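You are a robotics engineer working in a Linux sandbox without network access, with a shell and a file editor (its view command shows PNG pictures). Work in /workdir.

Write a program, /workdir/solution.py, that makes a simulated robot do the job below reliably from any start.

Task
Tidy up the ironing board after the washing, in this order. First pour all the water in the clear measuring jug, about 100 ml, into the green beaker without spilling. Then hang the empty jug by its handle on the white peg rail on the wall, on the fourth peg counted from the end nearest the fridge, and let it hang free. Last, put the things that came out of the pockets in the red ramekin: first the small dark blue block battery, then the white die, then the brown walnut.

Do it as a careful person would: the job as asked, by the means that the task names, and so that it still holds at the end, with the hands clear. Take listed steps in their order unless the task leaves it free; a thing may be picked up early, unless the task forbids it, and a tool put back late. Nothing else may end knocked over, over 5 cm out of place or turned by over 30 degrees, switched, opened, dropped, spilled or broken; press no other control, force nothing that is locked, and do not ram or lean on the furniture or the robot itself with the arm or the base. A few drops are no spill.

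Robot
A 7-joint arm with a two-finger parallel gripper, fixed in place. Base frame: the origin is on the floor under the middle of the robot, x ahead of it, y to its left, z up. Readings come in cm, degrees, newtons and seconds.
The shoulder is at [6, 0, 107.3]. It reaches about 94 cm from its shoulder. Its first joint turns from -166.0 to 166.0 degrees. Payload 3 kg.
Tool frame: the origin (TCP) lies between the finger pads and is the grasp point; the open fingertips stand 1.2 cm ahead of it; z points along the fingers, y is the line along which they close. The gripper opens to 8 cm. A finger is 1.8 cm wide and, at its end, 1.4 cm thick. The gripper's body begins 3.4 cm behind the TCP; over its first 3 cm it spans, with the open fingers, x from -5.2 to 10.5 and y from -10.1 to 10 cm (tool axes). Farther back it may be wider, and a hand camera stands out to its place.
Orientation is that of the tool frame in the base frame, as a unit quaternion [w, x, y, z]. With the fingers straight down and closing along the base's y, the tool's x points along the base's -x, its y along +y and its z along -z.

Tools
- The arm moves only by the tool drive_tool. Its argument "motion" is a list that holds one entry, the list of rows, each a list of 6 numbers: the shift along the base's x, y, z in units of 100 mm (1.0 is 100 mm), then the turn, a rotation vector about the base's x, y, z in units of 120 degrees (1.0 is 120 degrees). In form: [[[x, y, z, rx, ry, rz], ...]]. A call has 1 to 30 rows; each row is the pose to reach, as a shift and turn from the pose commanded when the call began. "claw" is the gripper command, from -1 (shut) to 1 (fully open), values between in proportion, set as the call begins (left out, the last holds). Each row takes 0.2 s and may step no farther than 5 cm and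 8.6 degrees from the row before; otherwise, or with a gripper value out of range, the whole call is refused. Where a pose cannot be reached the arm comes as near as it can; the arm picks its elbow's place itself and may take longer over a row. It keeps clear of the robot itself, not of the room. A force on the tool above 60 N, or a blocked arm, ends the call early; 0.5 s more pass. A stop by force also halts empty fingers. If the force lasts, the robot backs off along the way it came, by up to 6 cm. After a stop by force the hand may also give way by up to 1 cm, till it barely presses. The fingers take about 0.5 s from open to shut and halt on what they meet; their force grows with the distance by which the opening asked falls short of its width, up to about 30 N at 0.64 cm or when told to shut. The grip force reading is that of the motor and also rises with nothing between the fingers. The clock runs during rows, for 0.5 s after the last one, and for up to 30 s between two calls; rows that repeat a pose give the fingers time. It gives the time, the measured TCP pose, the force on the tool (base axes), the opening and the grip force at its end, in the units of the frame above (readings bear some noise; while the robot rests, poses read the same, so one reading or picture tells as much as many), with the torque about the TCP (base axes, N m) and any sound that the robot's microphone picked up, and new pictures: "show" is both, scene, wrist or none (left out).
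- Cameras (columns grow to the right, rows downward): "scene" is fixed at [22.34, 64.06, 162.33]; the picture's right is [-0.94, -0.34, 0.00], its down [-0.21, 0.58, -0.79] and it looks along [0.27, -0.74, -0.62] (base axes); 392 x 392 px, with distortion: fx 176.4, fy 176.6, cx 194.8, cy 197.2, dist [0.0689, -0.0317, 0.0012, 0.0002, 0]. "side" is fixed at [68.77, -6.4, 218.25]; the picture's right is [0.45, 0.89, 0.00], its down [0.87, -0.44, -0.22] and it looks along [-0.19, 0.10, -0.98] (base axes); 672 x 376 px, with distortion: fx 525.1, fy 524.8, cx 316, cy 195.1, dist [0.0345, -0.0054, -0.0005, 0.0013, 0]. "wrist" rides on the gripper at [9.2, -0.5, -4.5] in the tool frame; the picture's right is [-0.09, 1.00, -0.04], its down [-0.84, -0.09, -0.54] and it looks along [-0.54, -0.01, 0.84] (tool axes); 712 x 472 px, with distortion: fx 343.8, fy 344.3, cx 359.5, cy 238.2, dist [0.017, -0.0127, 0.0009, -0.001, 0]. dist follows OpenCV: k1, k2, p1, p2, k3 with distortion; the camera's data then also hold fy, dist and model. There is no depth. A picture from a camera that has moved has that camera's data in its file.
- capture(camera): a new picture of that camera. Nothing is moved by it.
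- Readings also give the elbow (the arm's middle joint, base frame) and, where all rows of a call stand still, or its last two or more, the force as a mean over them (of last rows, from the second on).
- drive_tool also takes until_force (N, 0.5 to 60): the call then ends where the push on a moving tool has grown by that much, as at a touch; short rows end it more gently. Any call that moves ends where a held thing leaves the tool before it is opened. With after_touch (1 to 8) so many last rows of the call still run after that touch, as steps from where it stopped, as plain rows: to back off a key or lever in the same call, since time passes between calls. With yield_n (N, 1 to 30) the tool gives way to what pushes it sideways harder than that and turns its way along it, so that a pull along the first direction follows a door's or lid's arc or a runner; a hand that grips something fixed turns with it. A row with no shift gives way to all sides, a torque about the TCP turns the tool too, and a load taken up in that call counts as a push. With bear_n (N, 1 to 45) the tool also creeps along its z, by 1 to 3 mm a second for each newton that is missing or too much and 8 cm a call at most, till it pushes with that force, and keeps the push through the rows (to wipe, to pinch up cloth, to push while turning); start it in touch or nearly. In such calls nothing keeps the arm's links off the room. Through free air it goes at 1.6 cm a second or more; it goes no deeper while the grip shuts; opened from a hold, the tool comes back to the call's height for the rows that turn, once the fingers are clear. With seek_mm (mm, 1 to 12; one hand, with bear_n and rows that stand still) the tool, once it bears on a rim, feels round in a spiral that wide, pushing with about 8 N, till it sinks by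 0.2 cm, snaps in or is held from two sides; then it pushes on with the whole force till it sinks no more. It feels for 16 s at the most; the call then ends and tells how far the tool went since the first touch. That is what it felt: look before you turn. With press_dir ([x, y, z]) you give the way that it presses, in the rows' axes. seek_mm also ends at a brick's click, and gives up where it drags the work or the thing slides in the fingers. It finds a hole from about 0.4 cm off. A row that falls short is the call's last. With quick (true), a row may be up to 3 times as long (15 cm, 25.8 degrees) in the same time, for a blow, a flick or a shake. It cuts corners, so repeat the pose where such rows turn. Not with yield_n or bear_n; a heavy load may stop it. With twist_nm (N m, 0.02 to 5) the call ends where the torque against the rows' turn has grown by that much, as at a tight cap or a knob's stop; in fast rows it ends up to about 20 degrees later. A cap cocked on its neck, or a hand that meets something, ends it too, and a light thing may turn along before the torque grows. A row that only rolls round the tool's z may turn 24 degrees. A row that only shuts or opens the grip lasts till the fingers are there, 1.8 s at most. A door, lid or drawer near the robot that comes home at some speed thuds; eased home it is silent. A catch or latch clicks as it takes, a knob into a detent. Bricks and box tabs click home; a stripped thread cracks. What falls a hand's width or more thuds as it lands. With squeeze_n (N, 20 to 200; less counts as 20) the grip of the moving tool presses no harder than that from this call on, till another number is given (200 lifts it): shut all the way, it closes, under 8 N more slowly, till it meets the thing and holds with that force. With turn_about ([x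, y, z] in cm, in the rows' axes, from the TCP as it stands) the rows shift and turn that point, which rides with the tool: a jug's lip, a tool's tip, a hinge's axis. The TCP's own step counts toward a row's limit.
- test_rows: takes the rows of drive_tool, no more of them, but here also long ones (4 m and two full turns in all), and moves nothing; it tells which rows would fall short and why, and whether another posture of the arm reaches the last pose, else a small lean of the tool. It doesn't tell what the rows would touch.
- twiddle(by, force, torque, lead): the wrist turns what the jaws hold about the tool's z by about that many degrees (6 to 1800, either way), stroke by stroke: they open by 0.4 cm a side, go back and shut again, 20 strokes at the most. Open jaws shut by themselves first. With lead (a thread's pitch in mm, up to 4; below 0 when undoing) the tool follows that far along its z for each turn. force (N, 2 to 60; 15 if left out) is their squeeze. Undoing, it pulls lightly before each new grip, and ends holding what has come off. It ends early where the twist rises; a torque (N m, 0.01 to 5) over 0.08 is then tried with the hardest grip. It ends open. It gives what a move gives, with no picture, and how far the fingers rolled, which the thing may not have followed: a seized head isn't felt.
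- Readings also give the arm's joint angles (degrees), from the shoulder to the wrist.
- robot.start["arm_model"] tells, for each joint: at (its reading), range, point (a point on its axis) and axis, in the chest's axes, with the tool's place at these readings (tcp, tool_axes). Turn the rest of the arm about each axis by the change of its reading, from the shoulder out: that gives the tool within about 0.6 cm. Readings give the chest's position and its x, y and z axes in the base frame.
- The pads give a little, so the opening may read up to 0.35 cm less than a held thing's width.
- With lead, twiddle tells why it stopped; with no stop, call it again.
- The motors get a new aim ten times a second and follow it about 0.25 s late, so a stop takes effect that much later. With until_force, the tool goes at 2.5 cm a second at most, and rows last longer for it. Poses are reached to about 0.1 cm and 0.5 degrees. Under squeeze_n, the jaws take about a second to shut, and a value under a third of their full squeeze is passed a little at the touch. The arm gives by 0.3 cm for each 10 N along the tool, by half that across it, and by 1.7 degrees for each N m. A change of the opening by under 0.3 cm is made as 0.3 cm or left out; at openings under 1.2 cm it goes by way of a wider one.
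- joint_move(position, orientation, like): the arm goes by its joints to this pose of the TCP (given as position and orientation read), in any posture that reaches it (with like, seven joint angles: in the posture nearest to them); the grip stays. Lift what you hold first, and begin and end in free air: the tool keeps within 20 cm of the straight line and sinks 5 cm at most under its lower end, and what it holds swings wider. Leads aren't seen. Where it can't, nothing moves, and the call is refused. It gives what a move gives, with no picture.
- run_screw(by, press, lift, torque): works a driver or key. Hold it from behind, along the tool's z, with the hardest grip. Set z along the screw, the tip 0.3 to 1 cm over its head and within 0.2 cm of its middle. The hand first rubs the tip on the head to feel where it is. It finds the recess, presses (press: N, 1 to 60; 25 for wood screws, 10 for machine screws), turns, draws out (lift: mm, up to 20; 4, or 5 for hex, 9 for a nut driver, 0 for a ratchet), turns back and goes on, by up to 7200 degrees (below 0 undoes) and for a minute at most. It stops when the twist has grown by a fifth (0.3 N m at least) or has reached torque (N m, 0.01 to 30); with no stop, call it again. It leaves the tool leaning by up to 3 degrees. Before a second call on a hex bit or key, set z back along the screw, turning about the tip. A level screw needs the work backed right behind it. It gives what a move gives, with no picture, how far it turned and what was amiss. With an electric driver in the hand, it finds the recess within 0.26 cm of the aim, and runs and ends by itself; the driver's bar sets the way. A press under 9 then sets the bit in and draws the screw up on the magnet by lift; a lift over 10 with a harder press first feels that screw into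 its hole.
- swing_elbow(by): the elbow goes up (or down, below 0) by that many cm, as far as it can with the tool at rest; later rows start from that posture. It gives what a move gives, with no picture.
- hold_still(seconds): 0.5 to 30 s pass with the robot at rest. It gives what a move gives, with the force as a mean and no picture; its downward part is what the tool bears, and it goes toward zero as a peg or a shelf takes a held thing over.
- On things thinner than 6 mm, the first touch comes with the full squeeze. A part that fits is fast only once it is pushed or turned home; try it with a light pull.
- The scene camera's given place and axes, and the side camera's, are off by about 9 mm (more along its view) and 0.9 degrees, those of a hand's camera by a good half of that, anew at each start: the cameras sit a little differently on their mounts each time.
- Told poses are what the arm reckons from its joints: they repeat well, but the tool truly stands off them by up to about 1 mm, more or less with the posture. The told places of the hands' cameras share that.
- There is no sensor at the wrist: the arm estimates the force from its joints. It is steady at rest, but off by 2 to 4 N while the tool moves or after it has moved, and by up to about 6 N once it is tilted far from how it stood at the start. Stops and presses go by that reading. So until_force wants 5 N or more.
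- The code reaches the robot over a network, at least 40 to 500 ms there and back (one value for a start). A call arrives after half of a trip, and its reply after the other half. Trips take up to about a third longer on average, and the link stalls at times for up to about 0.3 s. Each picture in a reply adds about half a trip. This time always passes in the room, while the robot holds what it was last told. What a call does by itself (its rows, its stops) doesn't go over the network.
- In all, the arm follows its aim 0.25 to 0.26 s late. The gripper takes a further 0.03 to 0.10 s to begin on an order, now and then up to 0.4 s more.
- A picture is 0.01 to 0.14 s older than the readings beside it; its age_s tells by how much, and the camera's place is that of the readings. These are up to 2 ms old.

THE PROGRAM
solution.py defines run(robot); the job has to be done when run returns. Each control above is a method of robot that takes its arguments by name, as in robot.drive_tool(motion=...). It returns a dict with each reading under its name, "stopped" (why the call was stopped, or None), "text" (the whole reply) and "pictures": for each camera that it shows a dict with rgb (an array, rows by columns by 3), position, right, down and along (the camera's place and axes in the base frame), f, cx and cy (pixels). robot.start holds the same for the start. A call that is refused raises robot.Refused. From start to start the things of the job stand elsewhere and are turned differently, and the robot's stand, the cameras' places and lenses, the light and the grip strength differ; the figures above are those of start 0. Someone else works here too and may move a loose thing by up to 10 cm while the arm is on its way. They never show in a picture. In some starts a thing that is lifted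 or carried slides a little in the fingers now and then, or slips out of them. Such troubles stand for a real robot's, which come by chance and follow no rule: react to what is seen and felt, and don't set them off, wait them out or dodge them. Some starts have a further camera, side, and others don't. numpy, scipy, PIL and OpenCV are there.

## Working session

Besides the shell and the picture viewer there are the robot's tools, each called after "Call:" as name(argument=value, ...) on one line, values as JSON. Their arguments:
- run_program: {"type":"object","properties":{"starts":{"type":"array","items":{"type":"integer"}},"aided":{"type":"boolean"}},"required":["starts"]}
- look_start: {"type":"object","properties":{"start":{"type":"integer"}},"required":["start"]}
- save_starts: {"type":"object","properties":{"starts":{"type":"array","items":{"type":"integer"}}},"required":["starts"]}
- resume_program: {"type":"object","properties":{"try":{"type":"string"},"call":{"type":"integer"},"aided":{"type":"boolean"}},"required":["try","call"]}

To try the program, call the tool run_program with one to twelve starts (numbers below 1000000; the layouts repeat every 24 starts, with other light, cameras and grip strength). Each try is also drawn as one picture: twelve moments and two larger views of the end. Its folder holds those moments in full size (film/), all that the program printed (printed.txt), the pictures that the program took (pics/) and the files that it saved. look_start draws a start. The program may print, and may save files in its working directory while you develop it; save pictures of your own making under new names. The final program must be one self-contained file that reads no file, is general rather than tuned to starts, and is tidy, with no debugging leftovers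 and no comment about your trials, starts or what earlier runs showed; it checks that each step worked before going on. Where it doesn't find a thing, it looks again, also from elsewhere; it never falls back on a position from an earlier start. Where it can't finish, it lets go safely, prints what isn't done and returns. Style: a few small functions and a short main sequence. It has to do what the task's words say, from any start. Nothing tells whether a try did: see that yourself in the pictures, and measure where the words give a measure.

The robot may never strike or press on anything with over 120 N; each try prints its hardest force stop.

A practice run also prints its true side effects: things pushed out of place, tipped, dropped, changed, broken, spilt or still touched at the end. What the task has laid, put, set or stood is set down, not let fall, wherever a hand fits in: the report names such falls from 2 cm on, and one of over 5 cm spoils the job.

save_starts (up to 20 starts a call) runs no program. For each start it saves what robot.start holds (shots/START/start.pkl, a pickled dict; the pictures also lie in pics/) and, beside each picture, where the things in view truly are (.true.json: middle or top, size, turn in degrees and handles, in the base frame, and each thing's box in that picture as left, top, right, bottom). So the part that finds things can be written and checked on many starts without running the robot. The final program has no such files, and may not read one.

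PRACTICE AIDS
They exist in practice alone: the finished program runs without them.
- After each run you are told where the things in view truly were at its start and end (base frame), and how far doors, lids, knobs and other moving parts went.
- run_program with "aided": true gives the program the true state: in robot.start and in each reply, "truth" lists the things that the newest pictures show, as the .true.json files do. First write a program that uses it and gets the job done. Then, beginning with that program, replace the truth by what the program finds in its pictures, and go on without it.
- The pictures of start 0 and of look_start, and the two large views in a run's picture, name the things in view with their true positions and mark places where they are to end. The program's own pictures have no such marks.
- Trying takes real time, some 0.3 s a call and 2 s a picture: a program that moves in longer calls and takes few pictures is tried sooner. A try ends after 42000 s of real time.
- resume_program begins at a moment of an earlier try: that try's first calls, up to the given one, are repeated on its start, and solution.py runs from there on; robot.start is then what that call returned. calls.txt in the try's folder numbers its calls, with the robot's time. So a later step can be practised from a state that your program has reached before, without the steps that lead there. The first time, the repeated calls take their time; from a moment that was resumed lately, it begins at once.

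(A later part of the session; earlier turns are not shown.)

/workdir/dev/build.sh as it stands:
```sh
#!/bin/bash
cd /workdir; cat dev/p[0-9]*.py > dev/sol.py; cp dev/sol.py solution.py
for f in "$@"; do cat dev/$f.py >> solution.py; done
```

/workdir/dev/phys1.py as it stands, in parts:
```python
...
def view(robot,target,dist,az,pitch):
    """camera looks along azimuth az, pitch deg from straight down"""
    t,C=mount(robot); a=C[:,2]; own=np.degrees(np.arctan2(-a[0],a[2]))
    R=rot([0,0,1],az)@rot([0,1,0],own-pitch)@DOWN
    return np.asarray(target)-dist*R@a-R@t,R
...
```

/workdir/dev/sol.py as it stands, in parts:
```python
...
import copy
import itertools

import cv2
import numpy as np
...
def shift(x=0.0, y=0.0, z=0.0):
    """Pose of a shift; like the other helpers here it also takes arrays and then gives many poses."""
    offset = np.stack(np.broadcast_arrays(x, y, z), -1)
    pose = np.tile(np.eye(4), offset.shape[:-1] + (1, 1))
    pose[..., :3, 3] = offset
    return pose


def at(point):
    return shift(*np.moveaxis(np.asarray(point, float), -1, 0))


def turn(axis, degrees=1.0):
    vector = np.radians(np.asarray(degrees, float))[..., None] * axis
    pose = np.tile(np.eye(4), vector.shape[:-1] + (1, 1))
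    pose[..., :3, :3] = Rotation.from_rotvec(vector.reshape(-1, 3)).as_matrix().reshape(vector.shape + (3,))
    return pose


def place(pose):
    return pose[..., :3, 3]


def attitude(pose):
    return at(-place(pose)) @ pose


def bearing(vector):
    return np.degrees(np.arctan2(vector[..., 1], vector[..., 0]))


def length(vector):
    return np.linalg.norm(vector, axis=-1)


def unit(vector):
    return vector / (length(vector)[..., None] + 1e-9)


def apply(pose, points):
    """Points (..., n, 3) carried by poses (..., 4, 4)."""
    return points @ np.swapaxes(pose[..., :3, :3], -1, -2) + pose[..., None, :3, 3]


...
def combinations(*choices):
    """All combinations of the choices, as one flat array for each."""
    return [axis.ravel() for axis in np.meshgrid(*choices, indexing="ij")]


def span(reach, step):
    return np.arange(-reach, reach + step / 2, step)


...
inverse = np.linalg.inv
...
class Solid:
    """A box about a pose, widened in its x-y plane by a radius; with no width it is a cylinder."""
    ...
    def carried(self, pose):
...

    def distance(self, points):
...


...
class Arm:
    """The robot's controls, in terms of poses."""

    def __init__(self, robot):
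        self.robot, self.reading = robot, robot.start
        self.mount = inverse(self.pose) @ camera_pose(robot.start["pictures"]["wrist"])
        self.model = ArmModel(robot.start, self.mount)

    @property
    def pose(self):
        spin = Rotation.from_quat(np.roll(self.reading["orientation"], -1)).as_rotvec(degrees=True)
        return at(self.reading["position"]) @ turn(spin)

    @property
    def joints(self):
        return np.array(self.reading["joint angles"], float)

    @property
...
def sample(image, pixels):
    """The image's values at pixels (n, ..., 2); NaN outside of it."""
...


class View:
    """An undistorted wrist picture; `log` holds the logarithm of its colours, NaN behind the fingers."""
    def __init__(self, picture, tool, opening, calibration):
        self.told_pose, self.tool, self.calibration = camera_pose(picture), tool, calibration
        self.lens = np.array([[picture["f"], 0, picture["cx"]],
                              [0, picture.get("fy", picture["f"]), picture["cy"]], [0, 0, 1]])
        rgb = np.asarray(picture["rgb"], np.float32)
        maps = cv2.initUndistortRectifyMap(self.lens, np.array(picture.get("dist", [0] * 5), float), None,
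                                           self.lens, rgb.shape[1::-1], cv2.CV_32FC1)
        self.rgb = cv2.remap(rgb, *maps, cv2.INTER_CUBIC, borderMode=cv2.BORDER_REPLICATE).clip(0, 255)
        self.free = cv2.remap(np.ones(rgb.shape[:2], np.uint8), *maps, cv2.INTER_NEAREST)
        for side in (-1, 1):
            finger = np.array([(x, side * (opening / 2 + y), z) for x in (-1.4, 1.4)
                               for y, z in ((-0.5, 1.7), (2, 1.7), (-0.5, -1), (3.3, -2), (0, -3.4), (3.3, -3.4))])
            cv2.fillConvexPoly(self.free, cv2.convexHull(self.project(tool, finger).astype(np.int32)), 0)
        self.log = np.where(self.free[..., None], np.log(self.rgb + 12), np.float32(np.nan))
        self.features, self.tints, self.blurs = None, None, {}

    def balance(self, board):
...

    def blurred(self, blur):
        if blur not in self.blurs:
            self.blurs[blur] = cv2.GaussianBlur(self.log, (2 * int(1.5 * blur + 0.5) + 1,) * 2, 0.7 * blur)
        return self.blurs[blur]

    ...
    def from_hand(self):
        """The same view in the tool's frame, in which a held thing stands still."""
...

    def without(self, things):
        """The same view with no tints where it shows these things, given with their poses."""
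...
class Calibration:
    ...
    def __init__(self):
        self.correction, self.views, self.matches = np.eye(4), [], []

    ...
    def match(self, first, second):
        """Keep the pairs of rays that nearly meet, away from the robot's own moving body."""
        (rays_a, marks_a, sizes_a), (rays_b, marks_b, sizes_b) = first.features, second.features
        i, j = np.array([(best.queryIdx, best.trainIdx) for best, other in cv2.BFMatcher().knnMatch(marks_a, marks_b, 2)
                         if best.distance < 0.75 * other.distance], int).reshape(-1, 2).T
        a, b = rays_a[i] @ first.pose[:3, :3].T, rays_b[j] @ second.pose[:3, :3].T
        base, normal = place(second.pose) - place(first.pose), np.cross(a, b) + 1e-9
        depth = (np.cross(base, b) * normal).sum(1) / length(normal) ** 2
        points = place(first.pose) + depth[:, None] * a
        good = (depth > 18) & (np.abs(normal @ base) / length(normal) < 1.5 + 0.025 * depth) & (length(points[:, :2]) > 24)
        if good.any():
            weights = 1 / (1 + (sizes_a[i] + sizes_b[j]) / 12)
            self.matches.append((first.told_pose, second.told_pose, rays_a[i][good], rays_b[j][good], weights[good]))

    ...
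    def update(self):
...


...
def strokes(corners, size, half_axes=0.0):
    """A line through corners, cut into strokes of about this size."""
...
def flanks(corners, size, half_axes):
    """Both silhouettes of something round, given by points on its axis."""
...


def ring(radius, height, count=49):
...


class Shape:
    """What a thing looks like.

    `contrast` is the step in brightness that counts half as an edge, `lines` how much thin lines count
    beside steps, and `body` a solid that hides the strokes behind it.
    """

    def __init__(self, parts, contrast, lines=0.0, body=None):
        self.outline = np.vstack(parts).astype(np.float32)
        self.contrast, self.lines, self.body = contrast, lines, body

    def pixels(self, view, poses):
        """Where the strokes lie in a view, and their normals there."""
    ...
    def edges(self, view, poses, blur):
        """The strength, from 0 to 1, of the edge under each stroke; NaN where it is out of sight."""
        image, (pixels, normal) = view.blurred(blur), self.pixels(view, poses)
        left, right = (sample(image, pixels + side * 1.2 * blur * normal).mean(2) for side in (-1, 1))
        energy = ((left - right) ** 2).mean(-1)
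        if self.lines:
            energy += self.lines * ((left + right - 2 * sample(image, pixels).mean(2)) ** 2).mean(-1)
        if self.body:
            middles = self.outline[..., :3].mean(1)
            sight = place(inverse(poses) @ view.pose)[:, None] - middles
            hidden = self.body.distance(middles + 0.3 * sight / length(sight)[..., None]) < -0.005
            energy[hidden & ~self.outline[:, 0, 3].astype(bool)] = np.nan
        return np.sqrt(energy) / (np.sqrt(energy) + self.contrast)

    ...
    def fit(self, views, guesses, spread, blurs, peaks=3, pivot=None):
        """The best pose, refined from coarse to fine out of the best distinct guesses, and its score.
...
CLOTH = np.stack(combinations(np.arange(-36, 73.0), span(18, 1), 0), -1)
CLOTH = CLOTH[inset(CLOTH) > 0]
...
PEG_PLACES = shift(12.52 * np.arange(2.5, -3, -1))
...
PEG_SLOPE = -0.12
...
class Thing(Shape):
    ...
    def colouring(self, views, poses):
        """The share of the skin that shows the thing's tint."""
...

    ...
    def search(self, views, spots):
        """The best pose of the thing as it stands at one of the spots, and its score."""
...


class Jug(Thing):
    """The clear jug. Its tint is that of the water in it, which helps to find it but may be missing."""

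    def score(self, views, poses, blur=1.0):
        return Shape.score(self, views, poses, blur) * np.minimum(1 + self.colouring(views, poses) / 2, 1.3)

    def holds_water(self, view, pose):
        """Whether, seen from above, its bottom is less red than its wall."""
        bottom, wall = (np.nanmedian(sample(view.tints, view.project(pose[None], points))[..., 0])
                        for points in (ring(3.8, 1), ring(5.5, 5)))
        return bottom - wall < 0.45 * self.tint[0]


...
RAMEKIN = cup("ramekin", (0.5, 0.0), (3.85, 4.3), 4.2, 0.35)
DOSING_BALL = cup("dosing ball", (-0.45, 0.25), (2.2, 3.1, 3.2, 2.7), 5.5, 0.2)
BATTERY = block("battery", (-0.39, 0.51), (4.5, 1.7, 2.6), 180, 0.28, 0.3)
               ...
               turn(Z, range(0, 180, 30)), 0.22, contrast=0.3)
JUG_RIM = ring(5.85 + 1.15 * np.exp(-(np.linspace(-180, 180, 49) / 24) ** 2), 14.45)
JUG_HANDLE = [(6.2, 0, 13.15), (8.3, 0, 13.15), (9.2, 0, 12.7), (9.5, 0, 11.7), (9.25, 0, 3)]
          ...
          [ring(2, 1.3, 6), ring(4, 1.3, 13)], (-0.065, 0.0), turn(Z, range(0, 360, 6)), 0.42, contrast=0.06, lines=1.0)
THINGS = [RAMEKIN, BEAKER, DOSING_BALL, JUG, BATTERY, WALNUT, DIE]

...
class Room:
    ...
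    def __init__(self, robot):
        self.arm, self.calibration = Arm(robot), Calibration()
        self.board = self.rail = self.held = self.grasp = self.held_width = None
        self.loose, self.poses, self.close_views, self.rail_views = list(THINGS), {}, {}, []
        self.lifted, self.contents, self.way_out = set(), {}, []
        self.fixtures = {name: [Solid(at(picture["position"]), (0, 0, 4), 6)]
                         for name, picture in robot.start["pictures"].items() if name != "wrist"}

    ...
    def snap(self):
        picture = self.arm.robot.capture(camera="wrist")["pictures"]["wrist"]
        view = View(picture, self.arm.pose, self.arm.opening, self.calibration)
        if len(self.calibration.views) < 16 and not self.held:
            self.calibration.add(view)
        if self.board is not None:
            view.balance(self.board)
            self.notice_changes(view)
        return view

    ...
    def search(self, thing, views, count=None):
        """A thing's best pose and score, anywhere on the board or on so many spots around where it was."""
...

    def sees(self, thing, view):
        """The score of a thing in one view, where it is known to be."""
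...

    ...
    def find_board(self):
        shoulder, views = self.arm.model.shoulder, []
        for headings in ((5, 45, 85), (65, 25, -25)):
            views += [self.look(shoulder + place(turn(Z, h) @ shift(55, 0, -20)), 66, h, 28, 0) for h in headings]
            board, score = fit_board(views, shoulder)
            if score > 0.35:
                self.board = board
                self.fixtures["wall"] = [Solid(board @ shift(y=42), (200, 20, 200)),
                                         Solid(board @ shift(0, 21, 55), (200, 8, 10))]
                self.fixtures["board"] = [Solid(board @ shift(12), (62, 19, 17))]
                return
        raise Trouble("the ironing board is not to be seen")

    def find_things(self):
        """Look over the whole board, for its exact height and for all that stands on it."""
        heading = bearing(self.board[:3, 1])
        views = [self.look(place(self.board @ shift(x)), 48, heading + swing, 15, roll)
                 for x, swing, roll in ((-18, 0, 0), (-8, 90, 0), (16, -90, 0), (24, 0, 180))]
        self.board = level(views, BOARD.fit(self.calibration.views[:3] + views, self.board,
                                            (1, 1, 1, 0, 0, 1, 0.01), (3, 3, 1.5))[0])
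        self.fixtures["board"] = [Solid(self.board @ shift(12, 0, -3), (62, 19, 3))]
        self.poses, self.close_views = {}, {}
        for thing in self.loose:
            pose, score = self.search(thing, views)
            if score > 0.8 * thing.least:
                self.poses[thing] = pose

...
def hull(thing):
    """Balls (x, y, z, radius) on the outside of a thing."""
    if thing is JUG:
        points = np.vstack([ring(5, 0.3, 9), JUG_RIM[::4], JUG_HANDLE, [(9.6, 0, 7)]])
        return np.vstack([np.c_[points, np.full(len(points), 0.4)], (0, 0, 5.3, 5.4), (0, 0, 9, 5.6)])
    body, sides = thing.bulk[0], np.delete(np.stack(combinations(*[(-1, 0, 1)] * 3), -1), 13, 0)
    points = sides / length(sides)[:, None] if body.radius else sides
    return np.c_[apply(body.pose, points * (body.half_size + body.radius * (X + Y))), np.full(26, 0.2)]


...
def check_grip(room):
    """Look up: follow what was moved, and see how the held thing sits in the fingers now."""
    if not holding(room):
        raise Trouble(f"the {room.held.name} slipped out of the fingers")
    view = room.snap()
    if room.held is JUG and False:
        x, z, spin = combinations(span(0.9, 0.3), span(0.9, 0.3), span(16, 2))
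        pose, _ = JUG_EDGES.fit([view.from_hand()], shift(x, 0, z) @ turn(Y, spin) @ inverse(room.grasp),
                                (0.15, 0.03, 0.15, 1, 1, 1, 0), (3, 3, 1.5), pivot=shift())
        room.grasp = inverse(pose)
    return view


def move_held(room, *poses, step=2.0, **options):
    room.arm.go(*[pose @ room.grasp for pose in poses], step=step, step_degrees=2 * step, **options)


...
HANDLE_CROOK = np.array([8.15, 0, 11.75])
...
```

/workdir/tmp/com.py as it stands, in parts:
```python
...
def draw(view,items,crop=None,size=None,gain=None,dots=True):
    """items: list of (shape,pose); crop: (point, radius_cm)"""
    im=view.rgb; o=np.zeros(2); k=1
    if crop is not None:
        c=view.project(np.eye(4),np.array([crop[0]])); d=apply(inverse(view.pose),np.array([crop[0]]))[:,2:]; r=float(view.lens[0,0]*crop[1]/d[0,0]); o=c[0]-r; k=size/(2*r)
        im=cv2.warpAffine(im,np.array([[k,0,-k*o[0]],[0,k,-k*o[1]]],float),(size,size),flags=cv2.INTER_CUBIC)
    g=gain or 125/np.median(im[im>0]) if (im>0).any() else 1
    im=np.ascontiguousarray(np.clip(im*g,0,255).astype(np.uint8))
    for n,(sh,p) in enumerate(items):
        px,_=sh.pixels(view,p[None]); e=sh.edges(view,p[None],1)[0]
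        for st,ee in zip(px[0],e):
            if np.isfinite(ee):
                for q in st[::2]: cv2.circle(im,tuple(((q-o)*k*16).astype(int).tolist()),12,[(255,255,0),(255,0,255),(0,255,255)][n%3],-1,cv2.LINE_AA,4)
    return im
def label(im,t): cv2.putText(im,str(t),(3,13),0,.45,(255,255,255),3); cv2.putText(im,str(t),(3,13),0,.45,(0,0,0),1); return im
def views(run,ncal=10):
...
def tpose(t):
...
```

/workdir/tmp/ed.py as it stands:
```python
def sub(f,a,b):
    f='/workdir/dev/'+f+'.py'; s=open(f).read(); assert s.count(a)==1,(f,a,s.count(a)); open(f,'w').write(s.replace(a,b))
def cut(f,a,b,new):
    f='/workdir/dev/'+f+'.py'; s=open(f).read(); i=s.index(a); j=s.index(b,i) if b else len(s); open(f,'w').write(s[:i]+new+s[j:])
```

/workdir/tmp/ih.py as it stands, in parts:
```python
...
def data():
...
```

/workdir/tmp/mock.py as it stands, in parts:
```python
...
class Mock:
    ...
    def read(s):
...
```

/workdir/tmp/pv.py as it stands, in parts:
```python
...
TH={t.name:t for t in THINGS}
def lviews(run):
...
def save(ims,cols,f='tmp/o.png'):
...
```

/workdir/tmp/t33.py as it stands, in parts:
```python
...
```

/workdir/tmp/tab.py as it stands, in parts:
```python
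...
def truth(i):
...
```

```bash
cd /workdir
cp dev/sol.py tmp/sol_old.py
cat > tmp/e.py <<'E'
from ed import *
sub('p1_geometry','import itertools\n','import itertools\nfrom functools import lru_cache\n')
sub('p3_vision','''        self.rgb = cv2.remap(rgb, *maps, cv2.INTER_CUBIC, borderMode=cv2.BORDER_REPLICATE).clip(0, 255)
''','''        rgb = cv2.remap(rgb, *maps, cv2.INTER_CUBIC, borderMode=cv2.BORDER_REPLICATE).clip(0, 255)
''')
sub('p3_vision','''np.log(self.rgb + 12), np.float32(np.nan))
        self.features, self.tints, self.blurs = None, None, {}
''','''np.log(rgb + 12), np.float32(np.nan))
        self.grey, self.tints = rgb.mean(2), None
''')
cut('p3_vision','    def blurred(','    @property\n    def pose','''    @lru_cache(maxsize=8)
    def blurred(self, blur):
        return cv2.GaussianBlur(self.log, (2 * int(1.5 * blur + 0.5) + 1,) * 2, 0.7 * blur)

    @lru_cache(maxsize=8)
    def grain(self, blur):
        """The direction of even the faintest edges and lines, as a vector at twice their normal's angle."""
        down, right = np.gradient(cv2.GaussianBlur(np.log(self.grey + 12), (0, 0), 0.75))
        power = np.where(self.free, cv2.GaussianBlur(right ** 2 + down ** 2, (0, 0), 2.5) + 1e-4, np.float32(np.nan))
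        directions = np.dstack([right ** 2 - down ** 2, 2 * right * down]) / power[..., None]
        return cv2.GaussianBlur(directions, (2 * int(2 * blur) + 1,) * 2, blur)

''')
cut('p3_vision','        self.correction, self.views','        i, j = np.array','''        self.correction, self.features, self.matches = np.eye(4), [], []

    def add(self, view):
        sift = cv2.SIFT_create(1500, contrastThreshold=0.015)
        spots, marks = sift.detectAndCompute(view.grey.astype(np.uint8), view.free)
        if len(spots) < 2:
            return
        rays = np.array([(spot.pt[0] - 0.25, spot.pt[1] - 0.25, 1) for spot in spots]) @ inverse(view.lens).T
        features = view.told_pose, unit(rays), marks, np.array([spot.size for spot in spots])
        for other in self.features:
            if length(place(view.told_pose) - place(other[0])) > 6:
                self.match(features, other)
        self.features.append(features)
        if len(self.features) > 5:
            self.update()

    def match(self, features_a, features_b):
        """Keep the pairs of rays that nearly meet, away from the robot's own moving body."""
        (told_a, rays_a, marks_a, sizes_a), (told_b, rays_b, marks_b, sizes_b) = features_a, features_b
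        first, second = told_a @ self.correction, told_b @ self.correction
''')
s=open('dev/p3_vision.py').read().replace('first.pose','first').replace('second.pose','second').replace('first.told_pose, second.told_pose','told_a, told_b'); open('dev/p3_vision.py','w').write(s)
sub('p3_vision','''counts half as an edge, `lines` how much thin lines count
    beside steps, and `body` a solid that hides the strokes behind it.''','''counts half as an edge; `body` hides the strokes behind it.''')
sub('p3_vision','contrast, lines=0.0, body=None','contrast=None, body=None')
sub('p3_vision','self.contrast, self.lines, self.body = contrast, lines, body','self.contrast, self.body = contrast, body')
cut('p3_vision','        if self.lines:','        if self.body:','')
cut('p4_things','class Jug(Thing)','    def holds_water','''class Jug(Thing):
    """The clear jug. Its tint is that of the water in it, which helps to find it but may be missing."""

    def edges(self, view, poses, blur):
        pixels, normal = self.pixels(view, poses)
        x, y, grain = normal[:, :, 0, 0], normal[:, :, 0, 1], sample(view.grain(blur), pixels).mean(2)
        return grain[..., 0] * (x * x - y * y) + 2 * grain[..., 1] * x * y

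    def score(self, views, poses, blur=1.0):
        return Shape.score(self, views, poses, blur) + np.minimum(self.colouring(views, poses), 0.6) / 8

''')
cut('p4_things','JUG_RIM = ','THINGS = ','''JUG_SPOUT = np.exp(-(np.linspace(-180, 180, 73) / 18.5) ** 2)
JUG_RIM = ring(5.87 + 1.17 * JUG_SPOUT, 14.38 - 0.13 * JUG_SPOUT, 73)
JUG_HANDLE = [(6.2, 0, 13.3), (8.2, 0, 13.28), (9, 0, 12.9), (9.45, 0, 12.2), (9.55, 0, 11.4), (9.25, 0, 3.2)]
JUG = Jug("jug", [flanks(JUG_RIM, 1.3, 0.11), flanks([(0, 0, 0.5), (0, 0, 11.5)], 1.8, [[5.12], [5.87]]),
                  strokes(ring(5.0, 0.2), 2), flanks(JUG_HANDLE, 0.9, (0.56, 1.12, 0.53))],
          [Solid(shift(z=7.25), (0, 0, 7.25), 6), Solid(shift(1.5, 0, 8.3), (7.5, 0, 5.7), 1.2)],
          [ring(2, 1.3, 6), ring(4, 1.3, 13)], (-0.065, 0.0), turn(Z, range(0, 360, 6)), 0.3)
''')
sub('p5_room','len(self.calibration.views) < 16','len(self.calibration.features) < 16')
sub('p5_room','self.calibration.views[:3] + views','self.board_views + views')
sub('p5_room','''        self.loose, self.poses, self.close_views, self.rail_views = list(THINGS), {}, {}, []
        self.lifted, self.contents, self.way_out = set(), {}, []
''','''        self.loose, self.lifted, self.poses, self.contents = list(THINGS), set(), {}, {}
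        self.board_views, self.rail_views, self.close_views, self.way_out = [], [], {}, []
''')
sub('p5_room','shoulder, views = self.arm.model.shoulder, []','shoulder, views = self.arm.model.shoulder, self.board_views')
sub('p6_hands','JUG_RIM[::4]','JUG_RIM[::6]')
E
python3 tmp/e.py; dev/build.sh wrap
python3 - <<'E'
s=open('/workdir/tmp/com.py').read().replace("im=view.rgb;","im=getattr(view,'rgb',None); im=np.where(np.isfinite(view.log),np.exp(view.log)-12,view.grey[...,None]) if im is None else im;"); open('/workdir/tmp/com.py','w').write(s)
E
cat tmp/t11.py tmp/par.sh; cat tmp/t29.py
```

```text
from com import *
BB=pickle.load(open('tmp/boards2.pkl','rb'))
sym=dict(jug=360,battery=180,die=90,walnut=180)
def err(p,t,n):
    T=tpose(t); c=place(p@inverse(th.solids[0].into)); y=(bearing(p[:3,0])-t['yaw']+sym.get(n,1)/2)%sym.get(n,1)-sym.get(n,1)/2
    return f"{length((c-place(T))[:2]):.2f}/{y:.0f}/{size_of(p):.2f}"
for i in map(int,sys.argv[1:]):
    V=views(f'010_start{i}',30); b=level([v for v in V[3:] if v.tag!='rail'][:8],BB[i]); t0=time.time()
    for v in V: v.balance(b)
    o=[f"{i} z{b[2,3]-V[-1].truth['ramekin']['foot_top_z'][0]:.2f}"]; o2=['   close']
    free=b@at(CLOTH)
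    for th in THINGS:
        n=th.name.split()[-1]; spots=free; p,s=search(th,V[3:7],spots); free=free[th.solids[0].distance(apply(inverse(p),place(free))+Z)>.5]
        far=spots[length(place(spots)-place(p))>5]; s2=search(th,V[3:7],far)[1]
        o.append(f"{n[:3]} {err(p,V[6].truth[n],n) if n!='ball' else place(inverse(b)@p)[:2].round()} {s:.2f}>{s2:.2f}")
        C=[v for v in V if n in v.tag and n!='ball']
        if C:
            p,s=search(th,C,spots[length(place(spots)-place(p))<13]); d=length(place(spots)-place(p)); s2=search(th,C,spots[(d>4)&(d<15)])[1]
            o2.append(f"{n[:3]} {err(p,C[-1].truth[n],n)} {s:.2f}>{s2:.2f} c{th.colouring(C,p[None])[0]:.1f}")
    print(' | '.join(o[:1]+o[-3:]+o2[-3:]))
#!/bin/bash
# par.sh script args... : split args over 2 processes
export OMP_NUM_THREADS=1 OPENBLAS_NUM_THREADS=1; s=$1; shift; n=$(( ($#+1)/2 ))
python3 $s "${@:1:$n}" > /tmp/a.txt 2>&1 & python3 $s "${@:$((n+1))}" > /tmp/b.txt 2>&1; wait; cat /tmp/a.txt /tmp/b.txt
from pv import *
ims=[]
for r in sys.argv[1:]:
    V=lviews(r); vs=[V[k] for k,l in enumerate(V.L) if 'check_hanging' in l['tag']][:2]; l=vs[0].l; peg=l['rail']@PEG_PLACES[3]; p=l['poses']['jug']
    d,roll,yaw,tilt=combinations(np.arange(1.5,6,.7),span(10,5),span(15,5),span(10,5))
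    G=peg@shift(0,d,PEG_SLOPE*d)@turn(Z,yaw)@turn(X,roll)@turn(Y,tilt)@attitude(inverse(peg)@p)@at(-HANDLE_CROOK)
    q,s=JUG_EDGES.fit(vs,G,(.3,.3,.3,2,2,2,0),(3,2,1)); h=apply(inverse(peg)@q,HANDLE_CROOK[None])
    print(r,round(s,2),h,[round(JUG_EDGES.fit(vs,at(12.52*i*peg[:3,0])@G,(.3,.3,.3,2,2,2,0),(3,2,1))[1],2) for i in (-1,1)],np.median(JUG_EDGES.score(vs,G)),'jug' in vs[0].truth and place(q@shift(1.45,0,7.25))-vs[0].truth['jug']['centre'])
    ims+=[draw(v,[(JUG_EDGES,q)],crop=(place(p@JUG.middle),14),size=380) for v in vs]
save(ims,4)
```

```bash
cd /workdir; cat > tmp/t36.py <<'E'
from pv import *
cv2.setNumThreads(1)
def err(p,t):
    T=tpose(t); return f"{length((place(p)-place(T))[:2]):.2f}/{(bearing(p[:3,0])-t['yaw']+180)%360-180:.0f}"
for r in sys.argv[1:]:
    V=lviews(r); L=V.L; b=L[-1]['board']; o=[r[4:]]; t0=time.time()
    free=b@at(CLOTH); ks=lambda tag:[k for k,l in enumerate(L) if l['tag']==tag]
    others={TH[k]:p for k,p in L[8]['poses'].items() if k in('ramekin','beaker','dosing ball')}
    for t,p in others.items(): free=free[t.bulk[0].carried(p).distance(place(free)+Z)>.3]
    vs=[V[k].without(others) for k in ks('find_things')[:4]]; p,s=JUG.search(vs,free); d=length(place(free)-place(p))
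    o.append(f"far {err(p,V[15].truth['jug'])} {s:.2f}>{JUG.search(vs,free[d>5])[1]:.2f} {time.time()-t0:.0f}s")
    for tag in ('pour/take/locate','pour/locate'):
        vs=[V[k] for k in (ks(tag)[:3] if 'take' in tag else ks(tag)[2:5])]
        if len(vs)<3 or 'jug' not in vs[-1].truth: continue
        T=vs[-1].truth['jug']; d=length(place(free)-place(tpose(T))); p,s=JUG.search(vs,free[d<12])
        o.append(f"{err(p,T)} {s:.2f}({JUG.score(vs[-1:],p[None])[0]:.2f})>{JUG.search(vs,free[(d<14)&(d>4)])[1]:.2f}")
        v=V[vs[-1].n+1]
        if v.tag.endswith('take'):
            q,s=JUG.search([v],free[d<12]); sees=lambda p:JUG.score([v],shift(*combinations(*[span(0.24, 0.08)] * 3))@p).max()
            o.append(f"1v {err(q,T)} {s:.2f} sees {sees(p):.2f}>{max(sees(at(x)@p) for x in ring(3,0,7)[1:]):.2f}")
    vs=[V[k] for k in ks('hang/check_hanging')[:2]]
    if vs:
        l=vs[0].l; peg=l['rail']@PEG_PLACES[3]; p=l['poses']['jug']
        d,roll,yaw,tilt=combinations(np.arange(1.5,6,.7),span(10,5),span(15,5),span(10,5))
        G=peg@shift(0,d,PEG_SLOPE*d)@turn(Z,yaw)@turn(X,roll)@turn(Y,tilt)@attitude(inverse(peg)@p)@at(-HANDLE_CROOK)
        o.append('hang '+' '.join(f"{JUG.fit(vs,at(12.52*i*peg[:3,0])@G,(.3,.3,.3,2,2,2,0),(3,2,1))[1]:.2f}" for i in (0,-1,1)))
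    print(' | '.join(o),flush=True)
E
tmp/par.sh tmp/t36.py 011_start{2,5,8,9} 014_start{3,4,9,10,11,12}
```

```text
start2 | far 0.20/3 0.64>0.30 5s | 0.17/0 0.84(0.97)>0.27 | 0.11/-0 0.86(0.87)>0.27
start5 | far 0.11/0 0.67>0.22 4s | 0.11/0 0.76(0.84)>0.29 | 0.13/0 0.69(0.61)>0.19 | hang 0.06 0.06 0.06
start8 | far 0.14/0 0.68>0.25 4s | 0.09/0 0.73(0.76)>0.22 | 0.08/-0 0.67(0.68)>0.18 | hang 0.63 0.11 0.12
start9 | far 0.11/-0 0.68>0.22 5s | 0.09/-0 0.77(0.65)>0.31 | 0.03/-0 0.73(0.74)>0.21 | hang 0.64 0.12 0.16
start3 | far 0.10/-1 0.60>0.32 4s | 0.07/-0 0.72(0.90)>0.27 | 1v 0.09/1 0.71 sees 0.67>0.17 | 0.04/-0 0.62(0.69)>0.18 | 1v 0.05/-1 0.77 sees 0.75>0.21 | hang 0.61 0.12 0.10
start4 | far 0.18/-1 0.60>0.27 4s | 0.16/-0 0.70(0.77)>0.29 | 1v 0.32/4 0.64 sees 0.61>0.17 | 0.05/-0 0.67(0.72)>0.24 | 1v 0.12/-0 0.62 sees 0.61>0.17
start9 | far 0.12/0 0.65>0.21 4s | 0.11/-0 0.77(0.67)>0.31 | 1v 0.08/-0 0.83 sees 0.82>0.23 | 0.08/-0 0.68(0.61)>0.22 | 1v 0.03/-1 0.72 sees 0.69>0.17 | hang 0.61 0.29 0.14
start10 | far 0.16/-1 0.67>0.22 4s | 0.03/0 0.86(0.99)>0.32 | 1v 0.07/-0 0.77 sees 0.74>0.19 | 0.06/0 0.82(0.82)>0.19 | 1v 0.05/0 0.82 sees 0.80>0.20
start11 | far 0.12/2 0.50>0.27 5s | 0.03/1 0.78(0.92)>0.27 | 1v 0.04/0 0.78 sees 0.77>0.18 | 0.02/-0 0.78(0.84)>0.21 | 1v 0.06/-1 0.76 sees 0.74>0.14 | hang 0.65 0.11 0.12
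start12 | far 0.32/0 0.61>0.22 4s | 0.07/1 0.75(0.83)>0.25 | 1v 0.03/0 0.78 sees 0.74>0.23 | 0.03/0 0.69(0.61)>0.22 | 1v 0.05/0 0.94 sees 0.91>0.17 | hang 0.65 0.14 0.15
```

```bash
cd /workdir; sed -i 's/turn(Z, range(0, 360, 6)), 0.3)/turn(Z, range(0, 360, 6)), 0.42)/' dev/p4_things.py; dev/build.sh wrap; cat > tmp/t33.py <<'E'
from ih import *
cv2.setNumThreads(1)
def key(v): return np.array([(7.5,0,10.5) if 'hang' in v.tag or v.nom[0,0]>0 else (-7.2,0,14.5),(0,0,0)])
def err(v,p): return apply(inverse(v.true)@p,key(v))-key(v)
mode=sys.argv[1]; V=data()
rnd=np.random.default_rng(2); E=[]; t0=time.time()
for v in V:
    v.tints=np.zeros(v.free.shape+(2,),np.float32)
    g=v.nom
    if 'p' in mode: g=turn(Y,v.x[4]+rnd.uniform(-14,14))@g@turn(Z,rnd.uniform(-4,4))@shift(z=rnd.uniform(0,.5))
    spin,around,down=combinations(span(20,2),span(9,1.5),np.arange(-1.6,0.5,0.4))
    G=turn(Y,spin)@g@turn(Z,around)@shift(z=down)
    p,s=JUG.fit([v],G,(.12,.08,.12,1.2,.6,.8,0),(5,4,2,1.2),4,pivot=shift())
    e=err(v,p); E.append([s,*length(e),*length(err(v,g))]); v.tints=None
    if length(e[0])>.4 or length(e[1])>.7: print(v.run,v.n,v.tag[-9:],f'{s:.2f}',e.ravel(),flush=True)
E=np.array(E); print(mode,'mean',E.mean(0),'max',E.max(0),'min',E.min(0),(time.time()-t0)/len(V))
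E
tmp/par.sh tmp/t33.py n p
```

```text
011_start2 17 pour/take 0.61 [-0.    0.25 -0.6  -0.19  0.   -0.7 ]
011_start2 20 own/carry 0.68 [-0.05  0.84 -0.28 -0.05  0.13 -0.26]
011_start2 26 pour/take 0.60 [-0.09  0.52 -0.34 -0.09  0.1  -0.33]
011_start2 27 ach/carry 0.62 [-0.15  0.26 -0.58 -0.12  0.4  -0.56]
011_start2 28 /approach 0.52 [-0.06  0.45 -0.97 -0.08  0.29 -0.98]
011_start2 30 /set_down 0.60 [-0.09  0.37 -0.32 -0.02  0.4  -0.29]
011_start2 35 pour/take 0.64 [-0.13  0.48 -0.49  0.04  0.1  -0.4 ]
011_start2 36 ach/carry 0.65 [-0.22  0.36 -0.34 -0.06  0.33 -0.26]
011_start2 37 /approach 0.55 [-0.12  0.29 -0.4  -0.07  0.28 -0.38]
011_start2 44 pour/take 0.63 [-0.22  0.53 -0.43 -0.01  0.04 -0.32]
011_start2 45 ach/carry 0.65 [-0.15  0.55 -0.42 -0.07  0.23 -0.38]
011_start2 46 /approach 0.54 [-0.    0.34 -0.69 -0.18  0.17 -0.77]
011_start2 47 own/carry 0.66 [ 0.05  0.55 -0.26 -0.14  0.36 -0.35]
011_start2 48 /set_down 0.66 [-0.04  0.54 -0.2  -0.12  0.22 -0.23]
011_start5 17 pour/take 0.57 [ 0.01 -0.46 -0.27  0.37 -0.36 -0.08]
011_start5 18 ach/carry 0.62 [ 0.21  1.26 -0.01 -0.03 -0.12 -0.06]
011_start5 19 /approach 0.41 [ 0.56 -1.61 -2.18  1.01 -0.55 -1.91]
011_start5 21 /set_down 0.53 [-0.03 -0.33 -0.4   0.05 -0.37 -0.36]
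011_start8 20 own/carry 0.42 [ 0.06  0.24 -0.33  0.28  0.32 -0.22]
011_start9 17 pour/take 0.59 [-0.1  -0.42 -0.53 -0.01 -0.16 -0.48]
011_start9 19 /approach 0.49 [-0.18 -0.61 -0.96  2.47 -0.29  0.7 ]
011_start9 20 own/carry 0.53 [-0.03 -0.33 -0.35 -0.05 -0.18 -0.36]
011_start9 21 /set_down 0.50 [ 0.04 -0.66 -0.8  -0.   -0.01 -0.8 ]
014_start3 18 /approach 0.51 [ 0.3  -0.27 -0.43  0.05  0.23 -0.54]
014_start3 19 /approach 0.50 [ 0.2   1.22 -0.98  0.01  0.15 -1.03]
014_start4 19 /approach 0.45 [-0.03  1.11 -2.27  4.4   0.09  1.02]
014_start9 17 pour/take 0.59 [-0.05 -0.46 -0.45 -0.08 -0.18 -0.46]
014_start9 19 /approach 0.54 [-0.29 -0.69 -0.86  2.71 -0.59  1.08]
014_start9 20 /set_down 0.57 [-0.08 -0.36 -0.17 -0.08  0.09 -0.16]
014_start9 21 /set_down 0.64 [-0.1  -0.43 -0.21  0.01 -0.01 -0.15]
014_start10 17 pour/take 0.68 [ 0.08  0.43 -0.36 -0.07 -0.02 -0.43]
014_start10 19 /approach 0.53 [-0.12  0.53 -0.34  0.08  0.54 -0.24]
014_start10 21 /set_down 0.55 [-0.04  0.64 -0.31  0.04  0.2  -0.26]
014_start10 28 ng/thread 0.94 [ 0.21  0.12 -0.12  0.52  0.82 -0.31]
014_start11 19 /approach 0.47 [-0.17  0.44 -0.48  1.89  0.93  0.75]
014_start11 21 /set_down 0.49 [-0.14  0.42 -0.35  0.03  0.2  -0.27]
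014_start12 17 pour/take 0.61 [ 0.07 -0.59  0.43  0.26  0.23  0.55]
014_start12 18 /approach 0.54 [ 0.01  0.55 -0.73  0.04  0.17 -0.71]
014_start12 19 /approach 0.43 [-0.37  1.08 -1.57  3.46  0.49  1.09]
014_start12 20 /set_down 0.53 [-0.05  0.74 -0.47 -0.06 -0.05 -0.45]
014_start12 21 /set_down 0.54 [-0.01  0.74 -0.38 -0.1  -0.06 -0.4 ]
n mean [0.69 0.42 0.49 0.66 0.93] max [0.97 2.76 4.52 2.82 3.05] min [0.41 0.02 0.05 0.09 0.31] 0.5235729725272568
011_start2 17 pour/take 0.62 [-0.01  0.21 -0.53 -0.19 -0.01 -0.62]
011_start2 20 own/carry 0.67 [-0.05  0.81 -0.27 -0.06  0.13 -0.26]
011_start2 21 /set_down 0.61 [ 0.04 -0.41  0.08 -0.2   0.09 -0.03]
011_start2 27 ach/carry 0.62 [-0.14  0.25 -0.59 -0.12  0.4  -0.58]
011_start2 28 /approach 0.52 [-0.15  0.43 -0.7  -0.04  0.21 -0.64]
011_start2 30 /set_down 0.60 [-0.05  0.39 -0.55 -0.02  0.37 -0.53]
011_start2 36 ach/carry 0.68 [-0.11 -0.48 -0.07 -0.17  0.3  -0.08]
011_start2 44 pour/take 0.62 [-0.19  0.3  -0.32 -0.06  0.04 -0.25]
011_start2 45 ach/carry 0.64 [-0.14  0.29 -0.53 -0.08  0.25 -0.51]
011_start2 48 /set_down 0.63 [ 0.01  0.56 -0.32 -0.13  0.24 -0.38]
011_start5 17 pour/take 0.62 [-0.19  1.24  0.78  0.17 -0.18  1.03]
011_start5 20 own/carry 0.53 [-0.03 -0.68 -0.75  0.17 -0.03 -0.63]
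011_start8 18 ach/carry 0.53 [ 0.01  0.34 -0.39  0.07  0.36 -0.36]
011_start8 19 /approach 0.48 [-0.09  0.52 -0.55  0.32  0.26 -0.34]
011_start8 20 own/carry 0.42 [ 0.06  0.23 -0.32  0.28  0.3  -0.21]
011_start8 21 /set_down 0.47 [ 0.08  0.29 -0.38  0.17 -0.06 -0.33]
011_start9 17 pour/take 0.60 [-0.09 -0.4  -0.5  -0.01 -0.13 -0.45]
011_start9 19 /approach 0.50 [-0.16 -0.51 -0.85  2.49 -0.16  0.81]
011_start9 20 own/carry 0.53 [-0.03 -0.32 -0.35 -0.06 -0.18 -0.36]
014_start3 18 /approach 0.51 [ 0.31 -0.26 -0.42  0.04  0.24 -0.54]
014_start3 19 /approach 0.50 [ 0.2   1.35 -1.04  0.02  0.14 -1.08]
014_start4 19 /approach 0.48 [-0.24  1.09 -1.29  3.52  0.38  1.31]
014_start9 18 /approach 0.54 [-0.07 -0.37 -0.29 -0.   -0.13 -0.26]
014_start9 19 /approach 0.54 [-0.31 -0.75 -0.99  2.67 -0.67  0.92]
014_start9 20 /set_down 0.58 [-0.06 -0.51 -0.22 -0.06 -0.   -0.22]
014_start9 21 /set_down 0.61 [-0.13 -0.51 -0.32  0.05 -0.05 -0.22]
014_start10 17 pour/take 0.67 [ 0.08  0.42 -0.35 -0.07 -0.01 -0.42]
014_start10 21 /set_down 0.56 [ 0.01  0.23 -0.33  0.    0.24 -0.33]
014_start11 18 /approach 0.47 [-0.04  0.48 -0.51  2.42  0.33  1.01]
014_start11 19 /approach 0.47 [-0.12  0.14 -0.27  1.81  0.78  0.88]
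014_start11 20 /set_down 0.43 [-0.16  0.82 -0.9   3.13 -0.02  1.3 ]
014_start12 17 pour/take 0.59 [ 0.03 -0.35  0.24  0.19  0.23  0.33]
014_start12 18 /approach 0.53 [ 0.02  0.74 -1.22  0.24  0.08 -1.1 ]
014_start12 19 /approach 0.46 [-0.34  0.8  -1.04  3.38  0.37  1.52]
014_start12 20 /set_down 0.53 [-0.06  0.73 -0.47 -0.04 -0.07 -0.44]
014_start12 21 /set_down 0.55 [-0.03  0.95 -0.52 -0.06 -0.06 -0.5 ]
p mean [0.68 0.39 0.52 1.16 1.93] max [0.97 1.72 3.77 3.21 3.63] min [0.42 0.05 0.06 0.19 0.45] 0.5183515769463999
```

```bash
cd /workdir; cat > tmp/t33.py <<'E'
from ih import *
import sol
cv2.setNumThreads(1)
def key(v): return np.array([(7.5,0,10.5) if 'hang' in v.tag or v.nom[0,0]>0 else (-7.2,0,14.5),(0,0,0)])
def err(v,p): return apply(inverse(v.true)@p,key(v))-key(v)
V=[v for v in data() if key(v)[0,0]<0 and (v.run!='011_start2' or v.group==0)]
class J(Jug): score=Shape.score
JUG.__class__=J
for mode in sys.argv[1:]:
  a,b,c=map(float,mode.split(','))
  sp=np.exp(-(np.linspace(-180, 180, 97) / 18.5) ** 2); rim=ring(5.87 + 1.17 * sp, 14.38 - 0.13 * sp, 97)
  JUG.outline=np.vstack([flanks(rim, a, 0.11), flanks([(0, 0, 0.5), (0, 0, 11.5)], b, [[5.12], [5.87]]),strokes(ring(5.0, 0.2), c), flanks(JUG_HANDLE, 0.9, (0.56, 1.12, 0.53))]).astype(np.float32)
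  rnd=np.random.default_rng(2); E=[]; t0=time.time()
  for v in V:
    g0=turn(X,2.5*np.sign(v.nom[1,3]))@v.nom if abs(v.x[4])<2 else v.true
    g=turn(Y,rnd.choice([-1,1])*rnd.uniform(5,14))@g0@turn(Z,rnd.uniform(-4,4))@shift(z=rnd.uniform(0,1))
    spin,around,down=combinations(span(20,2),span(9,1.5),np.arange(-1.6,0.5,0.4))
    f=lambda G:JUG.fit([v],G,(.1,.04,.1,.8,.6,.6,0),(4,3,2,1.2),4,pivot=shift())
    R=[f(g0),f(g),f(turn(Y,spin)@g@turn(Z,around)@shift(z=down))]
    E.append([[s,*length(err(v,p))] for p,s in R])
  E=np.array(E); print(mode,'near err',E[:,0,1:].mean(0),E[:,0,1:].max(0),'wide',E[:,2,1:].mean(0),E[:,2,1:].max(0),(time.time()-t0)/len(V))
  bad=(E[:,2,1]>.9)|(E[:,2,2]>1.1); print('  bad gains over true',np.sort((E[:,2,0]-E[:,0,0])[bad]),'\n  good gains over stale',np.sort((E[:,2,0]-E[:,1,0])[E[:,1,2]>1])[:12],flush=True)
E
tmp/par.sh tmp/t33.py 1.3,1.8,2 .8,1.5,1.6 .6,1.8,2 .8,1,1
```

```text
1.3,1.8,2 near err [0.2  0.24] [0.51 0.57] wide [0.42 0.39] [1.81 3.68] 0.6037236738204956
  bad gains over true [-0.03 -0.01 -0.01 -0.01  0.01  0.04  0.04] 
  good gains over stale [0.08 0.1  0.12 0.13 0.13 0.13 0.16 0.16 0.19 0.19 0.2  0.21]
.8,1.5,1.6 near err [0.2  0.23] [0.41 0.48] wide [0.29 0.34] [0.89 3.77] 0.8669202899932862
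  bad gains over true [-0.04  0.05] 
  good gains over stale [0.06 0.07 0.09 0.09 0.12 0.14 0.15 0.15 0.15 0.16 0.16 0.17]
.6,1.8,2 near err [0.19 0.23] [0.48 0.44] wide [0.4  0.49] [4.32 7.1 ] 0.9555504369735718
  bad gains over true [-0.04 -0.02  0.01  0.05] 
  good gains over stale [0.05 0.09 0.09 0.09 0.1  0.1  0.11 0.13 0.14 0.15 0.15 0.15]
.8,1,1 near err [0.2  0.24] [0.51 0.56] wide [0.31 0.34] [1.74 3.8 ] 0.9797494602203369
  bad gains over true [-0.02  0.06  0.08] 
  good gains over stale [0.1  0.14 0.15 0.16 0.18 0.18 0.19 0.2  0.21 0.21 0.22 0.23]
```

```bash
cd /workdir; cat > tmp/e.py <<'E'
from ed import *
sub('p4_things','np.linspace(-180, 180, 73)','np.linspace(-180, 180, 97)')
sub('p4_things','JUG_SPOUT, 73)','JUG_SPOUT, 97)')
sub('p4_things','flanks(JUG_RIM, 1.3, 0.11), flanks([(0, 0, 0.5), (0, 0, 11.5)], 1.8,','flanks(JUG_RIM, 0.8, 0.11), flanks([(0, 0, 0.5), (0, 0, 11.5)], 1.5,')
sub('p4_things','ring(5.0, 0.2), 2)','ring(5.0, 0.2), 1.6)')
sub('p6_hands','JUG_RIM[::6]','JUG_RIM[::8]')
cut('p6_hands','    if room.held is JUG and False','def move_held','''    if room.held is JUG:
        room.grasp = inverse(jug_in_hand(view.from_hand(), inverse(room.grasp)))
    return view


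def jug_in_hand(view, pose):
    """The jug's pose in the tool's frame: near the one it had, unless the view clearly shows that it slid."""
    spin, around, down = combinations(span(24, 2), span(9, 1.5), np.arange(-1.6, 0.5, 0.4))
    (near, near_score), (slid, slid_score) = (
        JUG.fit([view], guesses, (0.1, 0.04, 0.1, 0.9, 0.6, 0.6, 0), (4, 3, 2, 1.2), 4, pivot=shift())
        for guesses in (turn(X, span(2, 2)) @ pose, turn(Y, spin) @ pose @ turn(Z, around) @ shift(z=down)))
    return (pose, near, slid)[np.argmax([0.3, near_score, slid_score - 0.07])]


''')
E
python3 tmp/e.py; dev/build.sh wrap; cat > tmp/t30.py <<'E'
from pv import *
ims=[]
for r in ('014_start3','014_start9','014_start11','014_start12'):
    V=lviews(r); ks=[k for k,l in enumerate(V.L) if 'lies_inside' in l['tag']]
    for k in (ks[5],ks[8],ks[-1],ks[-2]):
        v=V[k]; ims.append(label(draw(v,[],crop=(place(v.l['poses']['ramekin'])+2*Z,6),size=300),f'{r} {k}'))
    c=np.array(v.truth['ramekin']['centre'])-2.1*Z; print({n:(np.array(t['centre'])-c).round(1).tolist() for n,t in v.truth.items() if n in('battery','die','walnut')})
save(ims,4)
E
python3 tmp/t30.py; grep -h "stow/lower\|way the ram" runs/014_start{3,9,11,12}/log.txt | cut -c1-140
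```

```text
{'battery': [0.5, -0.8, 1.9], 'die': [-0.4, 1.4, 1.4], 'walnut': [-0.7, 2.0, 4.0]}
{'battery': [1.1, 0.0, 1.9], 'die': [-1.6, -0.7, 1.4], 'walnut': [-1.6, -0.7, 3.8]}
{'battery': [-0.7, 0.5, 1.8], 'die': [1.7, -0.4, 1.4], 'walnut': [1.8, -1.0, 3.7]}
{'battery': [-0.1, 1.1, 1.9], 'die': [0.8, -1.7, 1.5], 'walnut': [1.0, -1.8, 4.0]}
 280.9 way the ramekin -5.4
 291.1    #133 stow/lower drive_tool {'until_force': 7} F [-3.2, -0.4, 1.1] M [0.08, -0.23, 0.09] w 1.62 
 330.7 way the ramekin -2.0
 343.0    #163 stow/lower drive_tool {'until_force': 7} F [-1.7, -0.4, 3.6] M [-0.16, -0.11, 0.24] w 1.65 
 385.5 way the ramekin 8.4
 398.0    #194 stow/lower drive_tool {'until_force': 7} F [0.5, 0.4, 2.3] M [-0.38, 0.09, 0.39] w 2.78 stopped in row 9: the force on the to
 401.0    #194 SHORT stow/lower [-0.03 -0.03 -0.71] [0.03 0.   0.09] [ 29.4  31.8  12.5  97.9  18.8  48.7 -32.2]
 264.7 way the ramekin -4.2
 272.2    #126 stow/lower drive_tool {'until_force': 7} F [1.1, 0.6, 3.5] M [-0.16, 0.02, -0.15] w 1.59 
 311.5 way the ramekin 6.6
 320.1    #154 stow/lower drive_tool {'until_force': 7} F [-0.5, 0.8, 1.5] M [-0.06, -0.03, -0.2] w 1.62 
 356.4 way the ramekin 10.2
 370.4    #182 stow/lower drive_tool {'until_force': 7} F [1.1, 0.5, 3.0] M [-0.09, 0.22, 0.02] w 2.78 
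 279.0 way the ramekin -5.4
 290.0    #126 stow/lower drive_tool {'until_force': 7} F [-0.1, 0.9, 0.9] M [0.05, 0.23, 0.17] w 1.62 
 332.3 way the ramekin -1.0
 344.8    #155 stow/lower drive_tool {'until_force': 7} F [-1.3, -0.4, 0.7] M [0.06, -0.07, 0.23] w 1.62 
 386.9 way the ramekin 8.3
 398.6    #184 stow/lower drive_tool {'until_force': 7} F [-0.3, -1.1, 2.6] M [0.24, 0.08, 0.17] w 2.78 stopped in row 9: the force on the t
 401.8    #184 SHORT stow/lower [ 0.01 -0.1  -0.59] [ 0.2  -0.09 -0.27] [  34.2   13.6   16.4  124.1  -35.8   45.1 -134. ]
 284.6 way the ramekin -4.9
 294.7    #136 stow/lower drive_tool {'until_force': 7} F [-0.6, 0.0, 0.6] M [-0.04, -0.12, 0.11] w 1.61 
 350.6 way the ramekin 2.9
 359.1    #175 stow/lower drive_tool {'until_force': 7} F [-1.7, -0.4, 3.7] M [0.06, -0.23, 0.14] w 1.71 
 396.7 way the ramekin 7.3
 411.0    #203 stow/lower drive_tool {'until_force': 7} F [-0.5, -1.3, -0.1] M [0.15, -0.01, 0.29] w 2.78 stopped in row 10: the force on th
 414.4    #203 SHORT stow/lower [-0.01 -0.04 -0.22] [-0.1   0.26  0.01] [ 33.5  62.4  -4.1  45.9 -16.9  62.5 -36.4]
```

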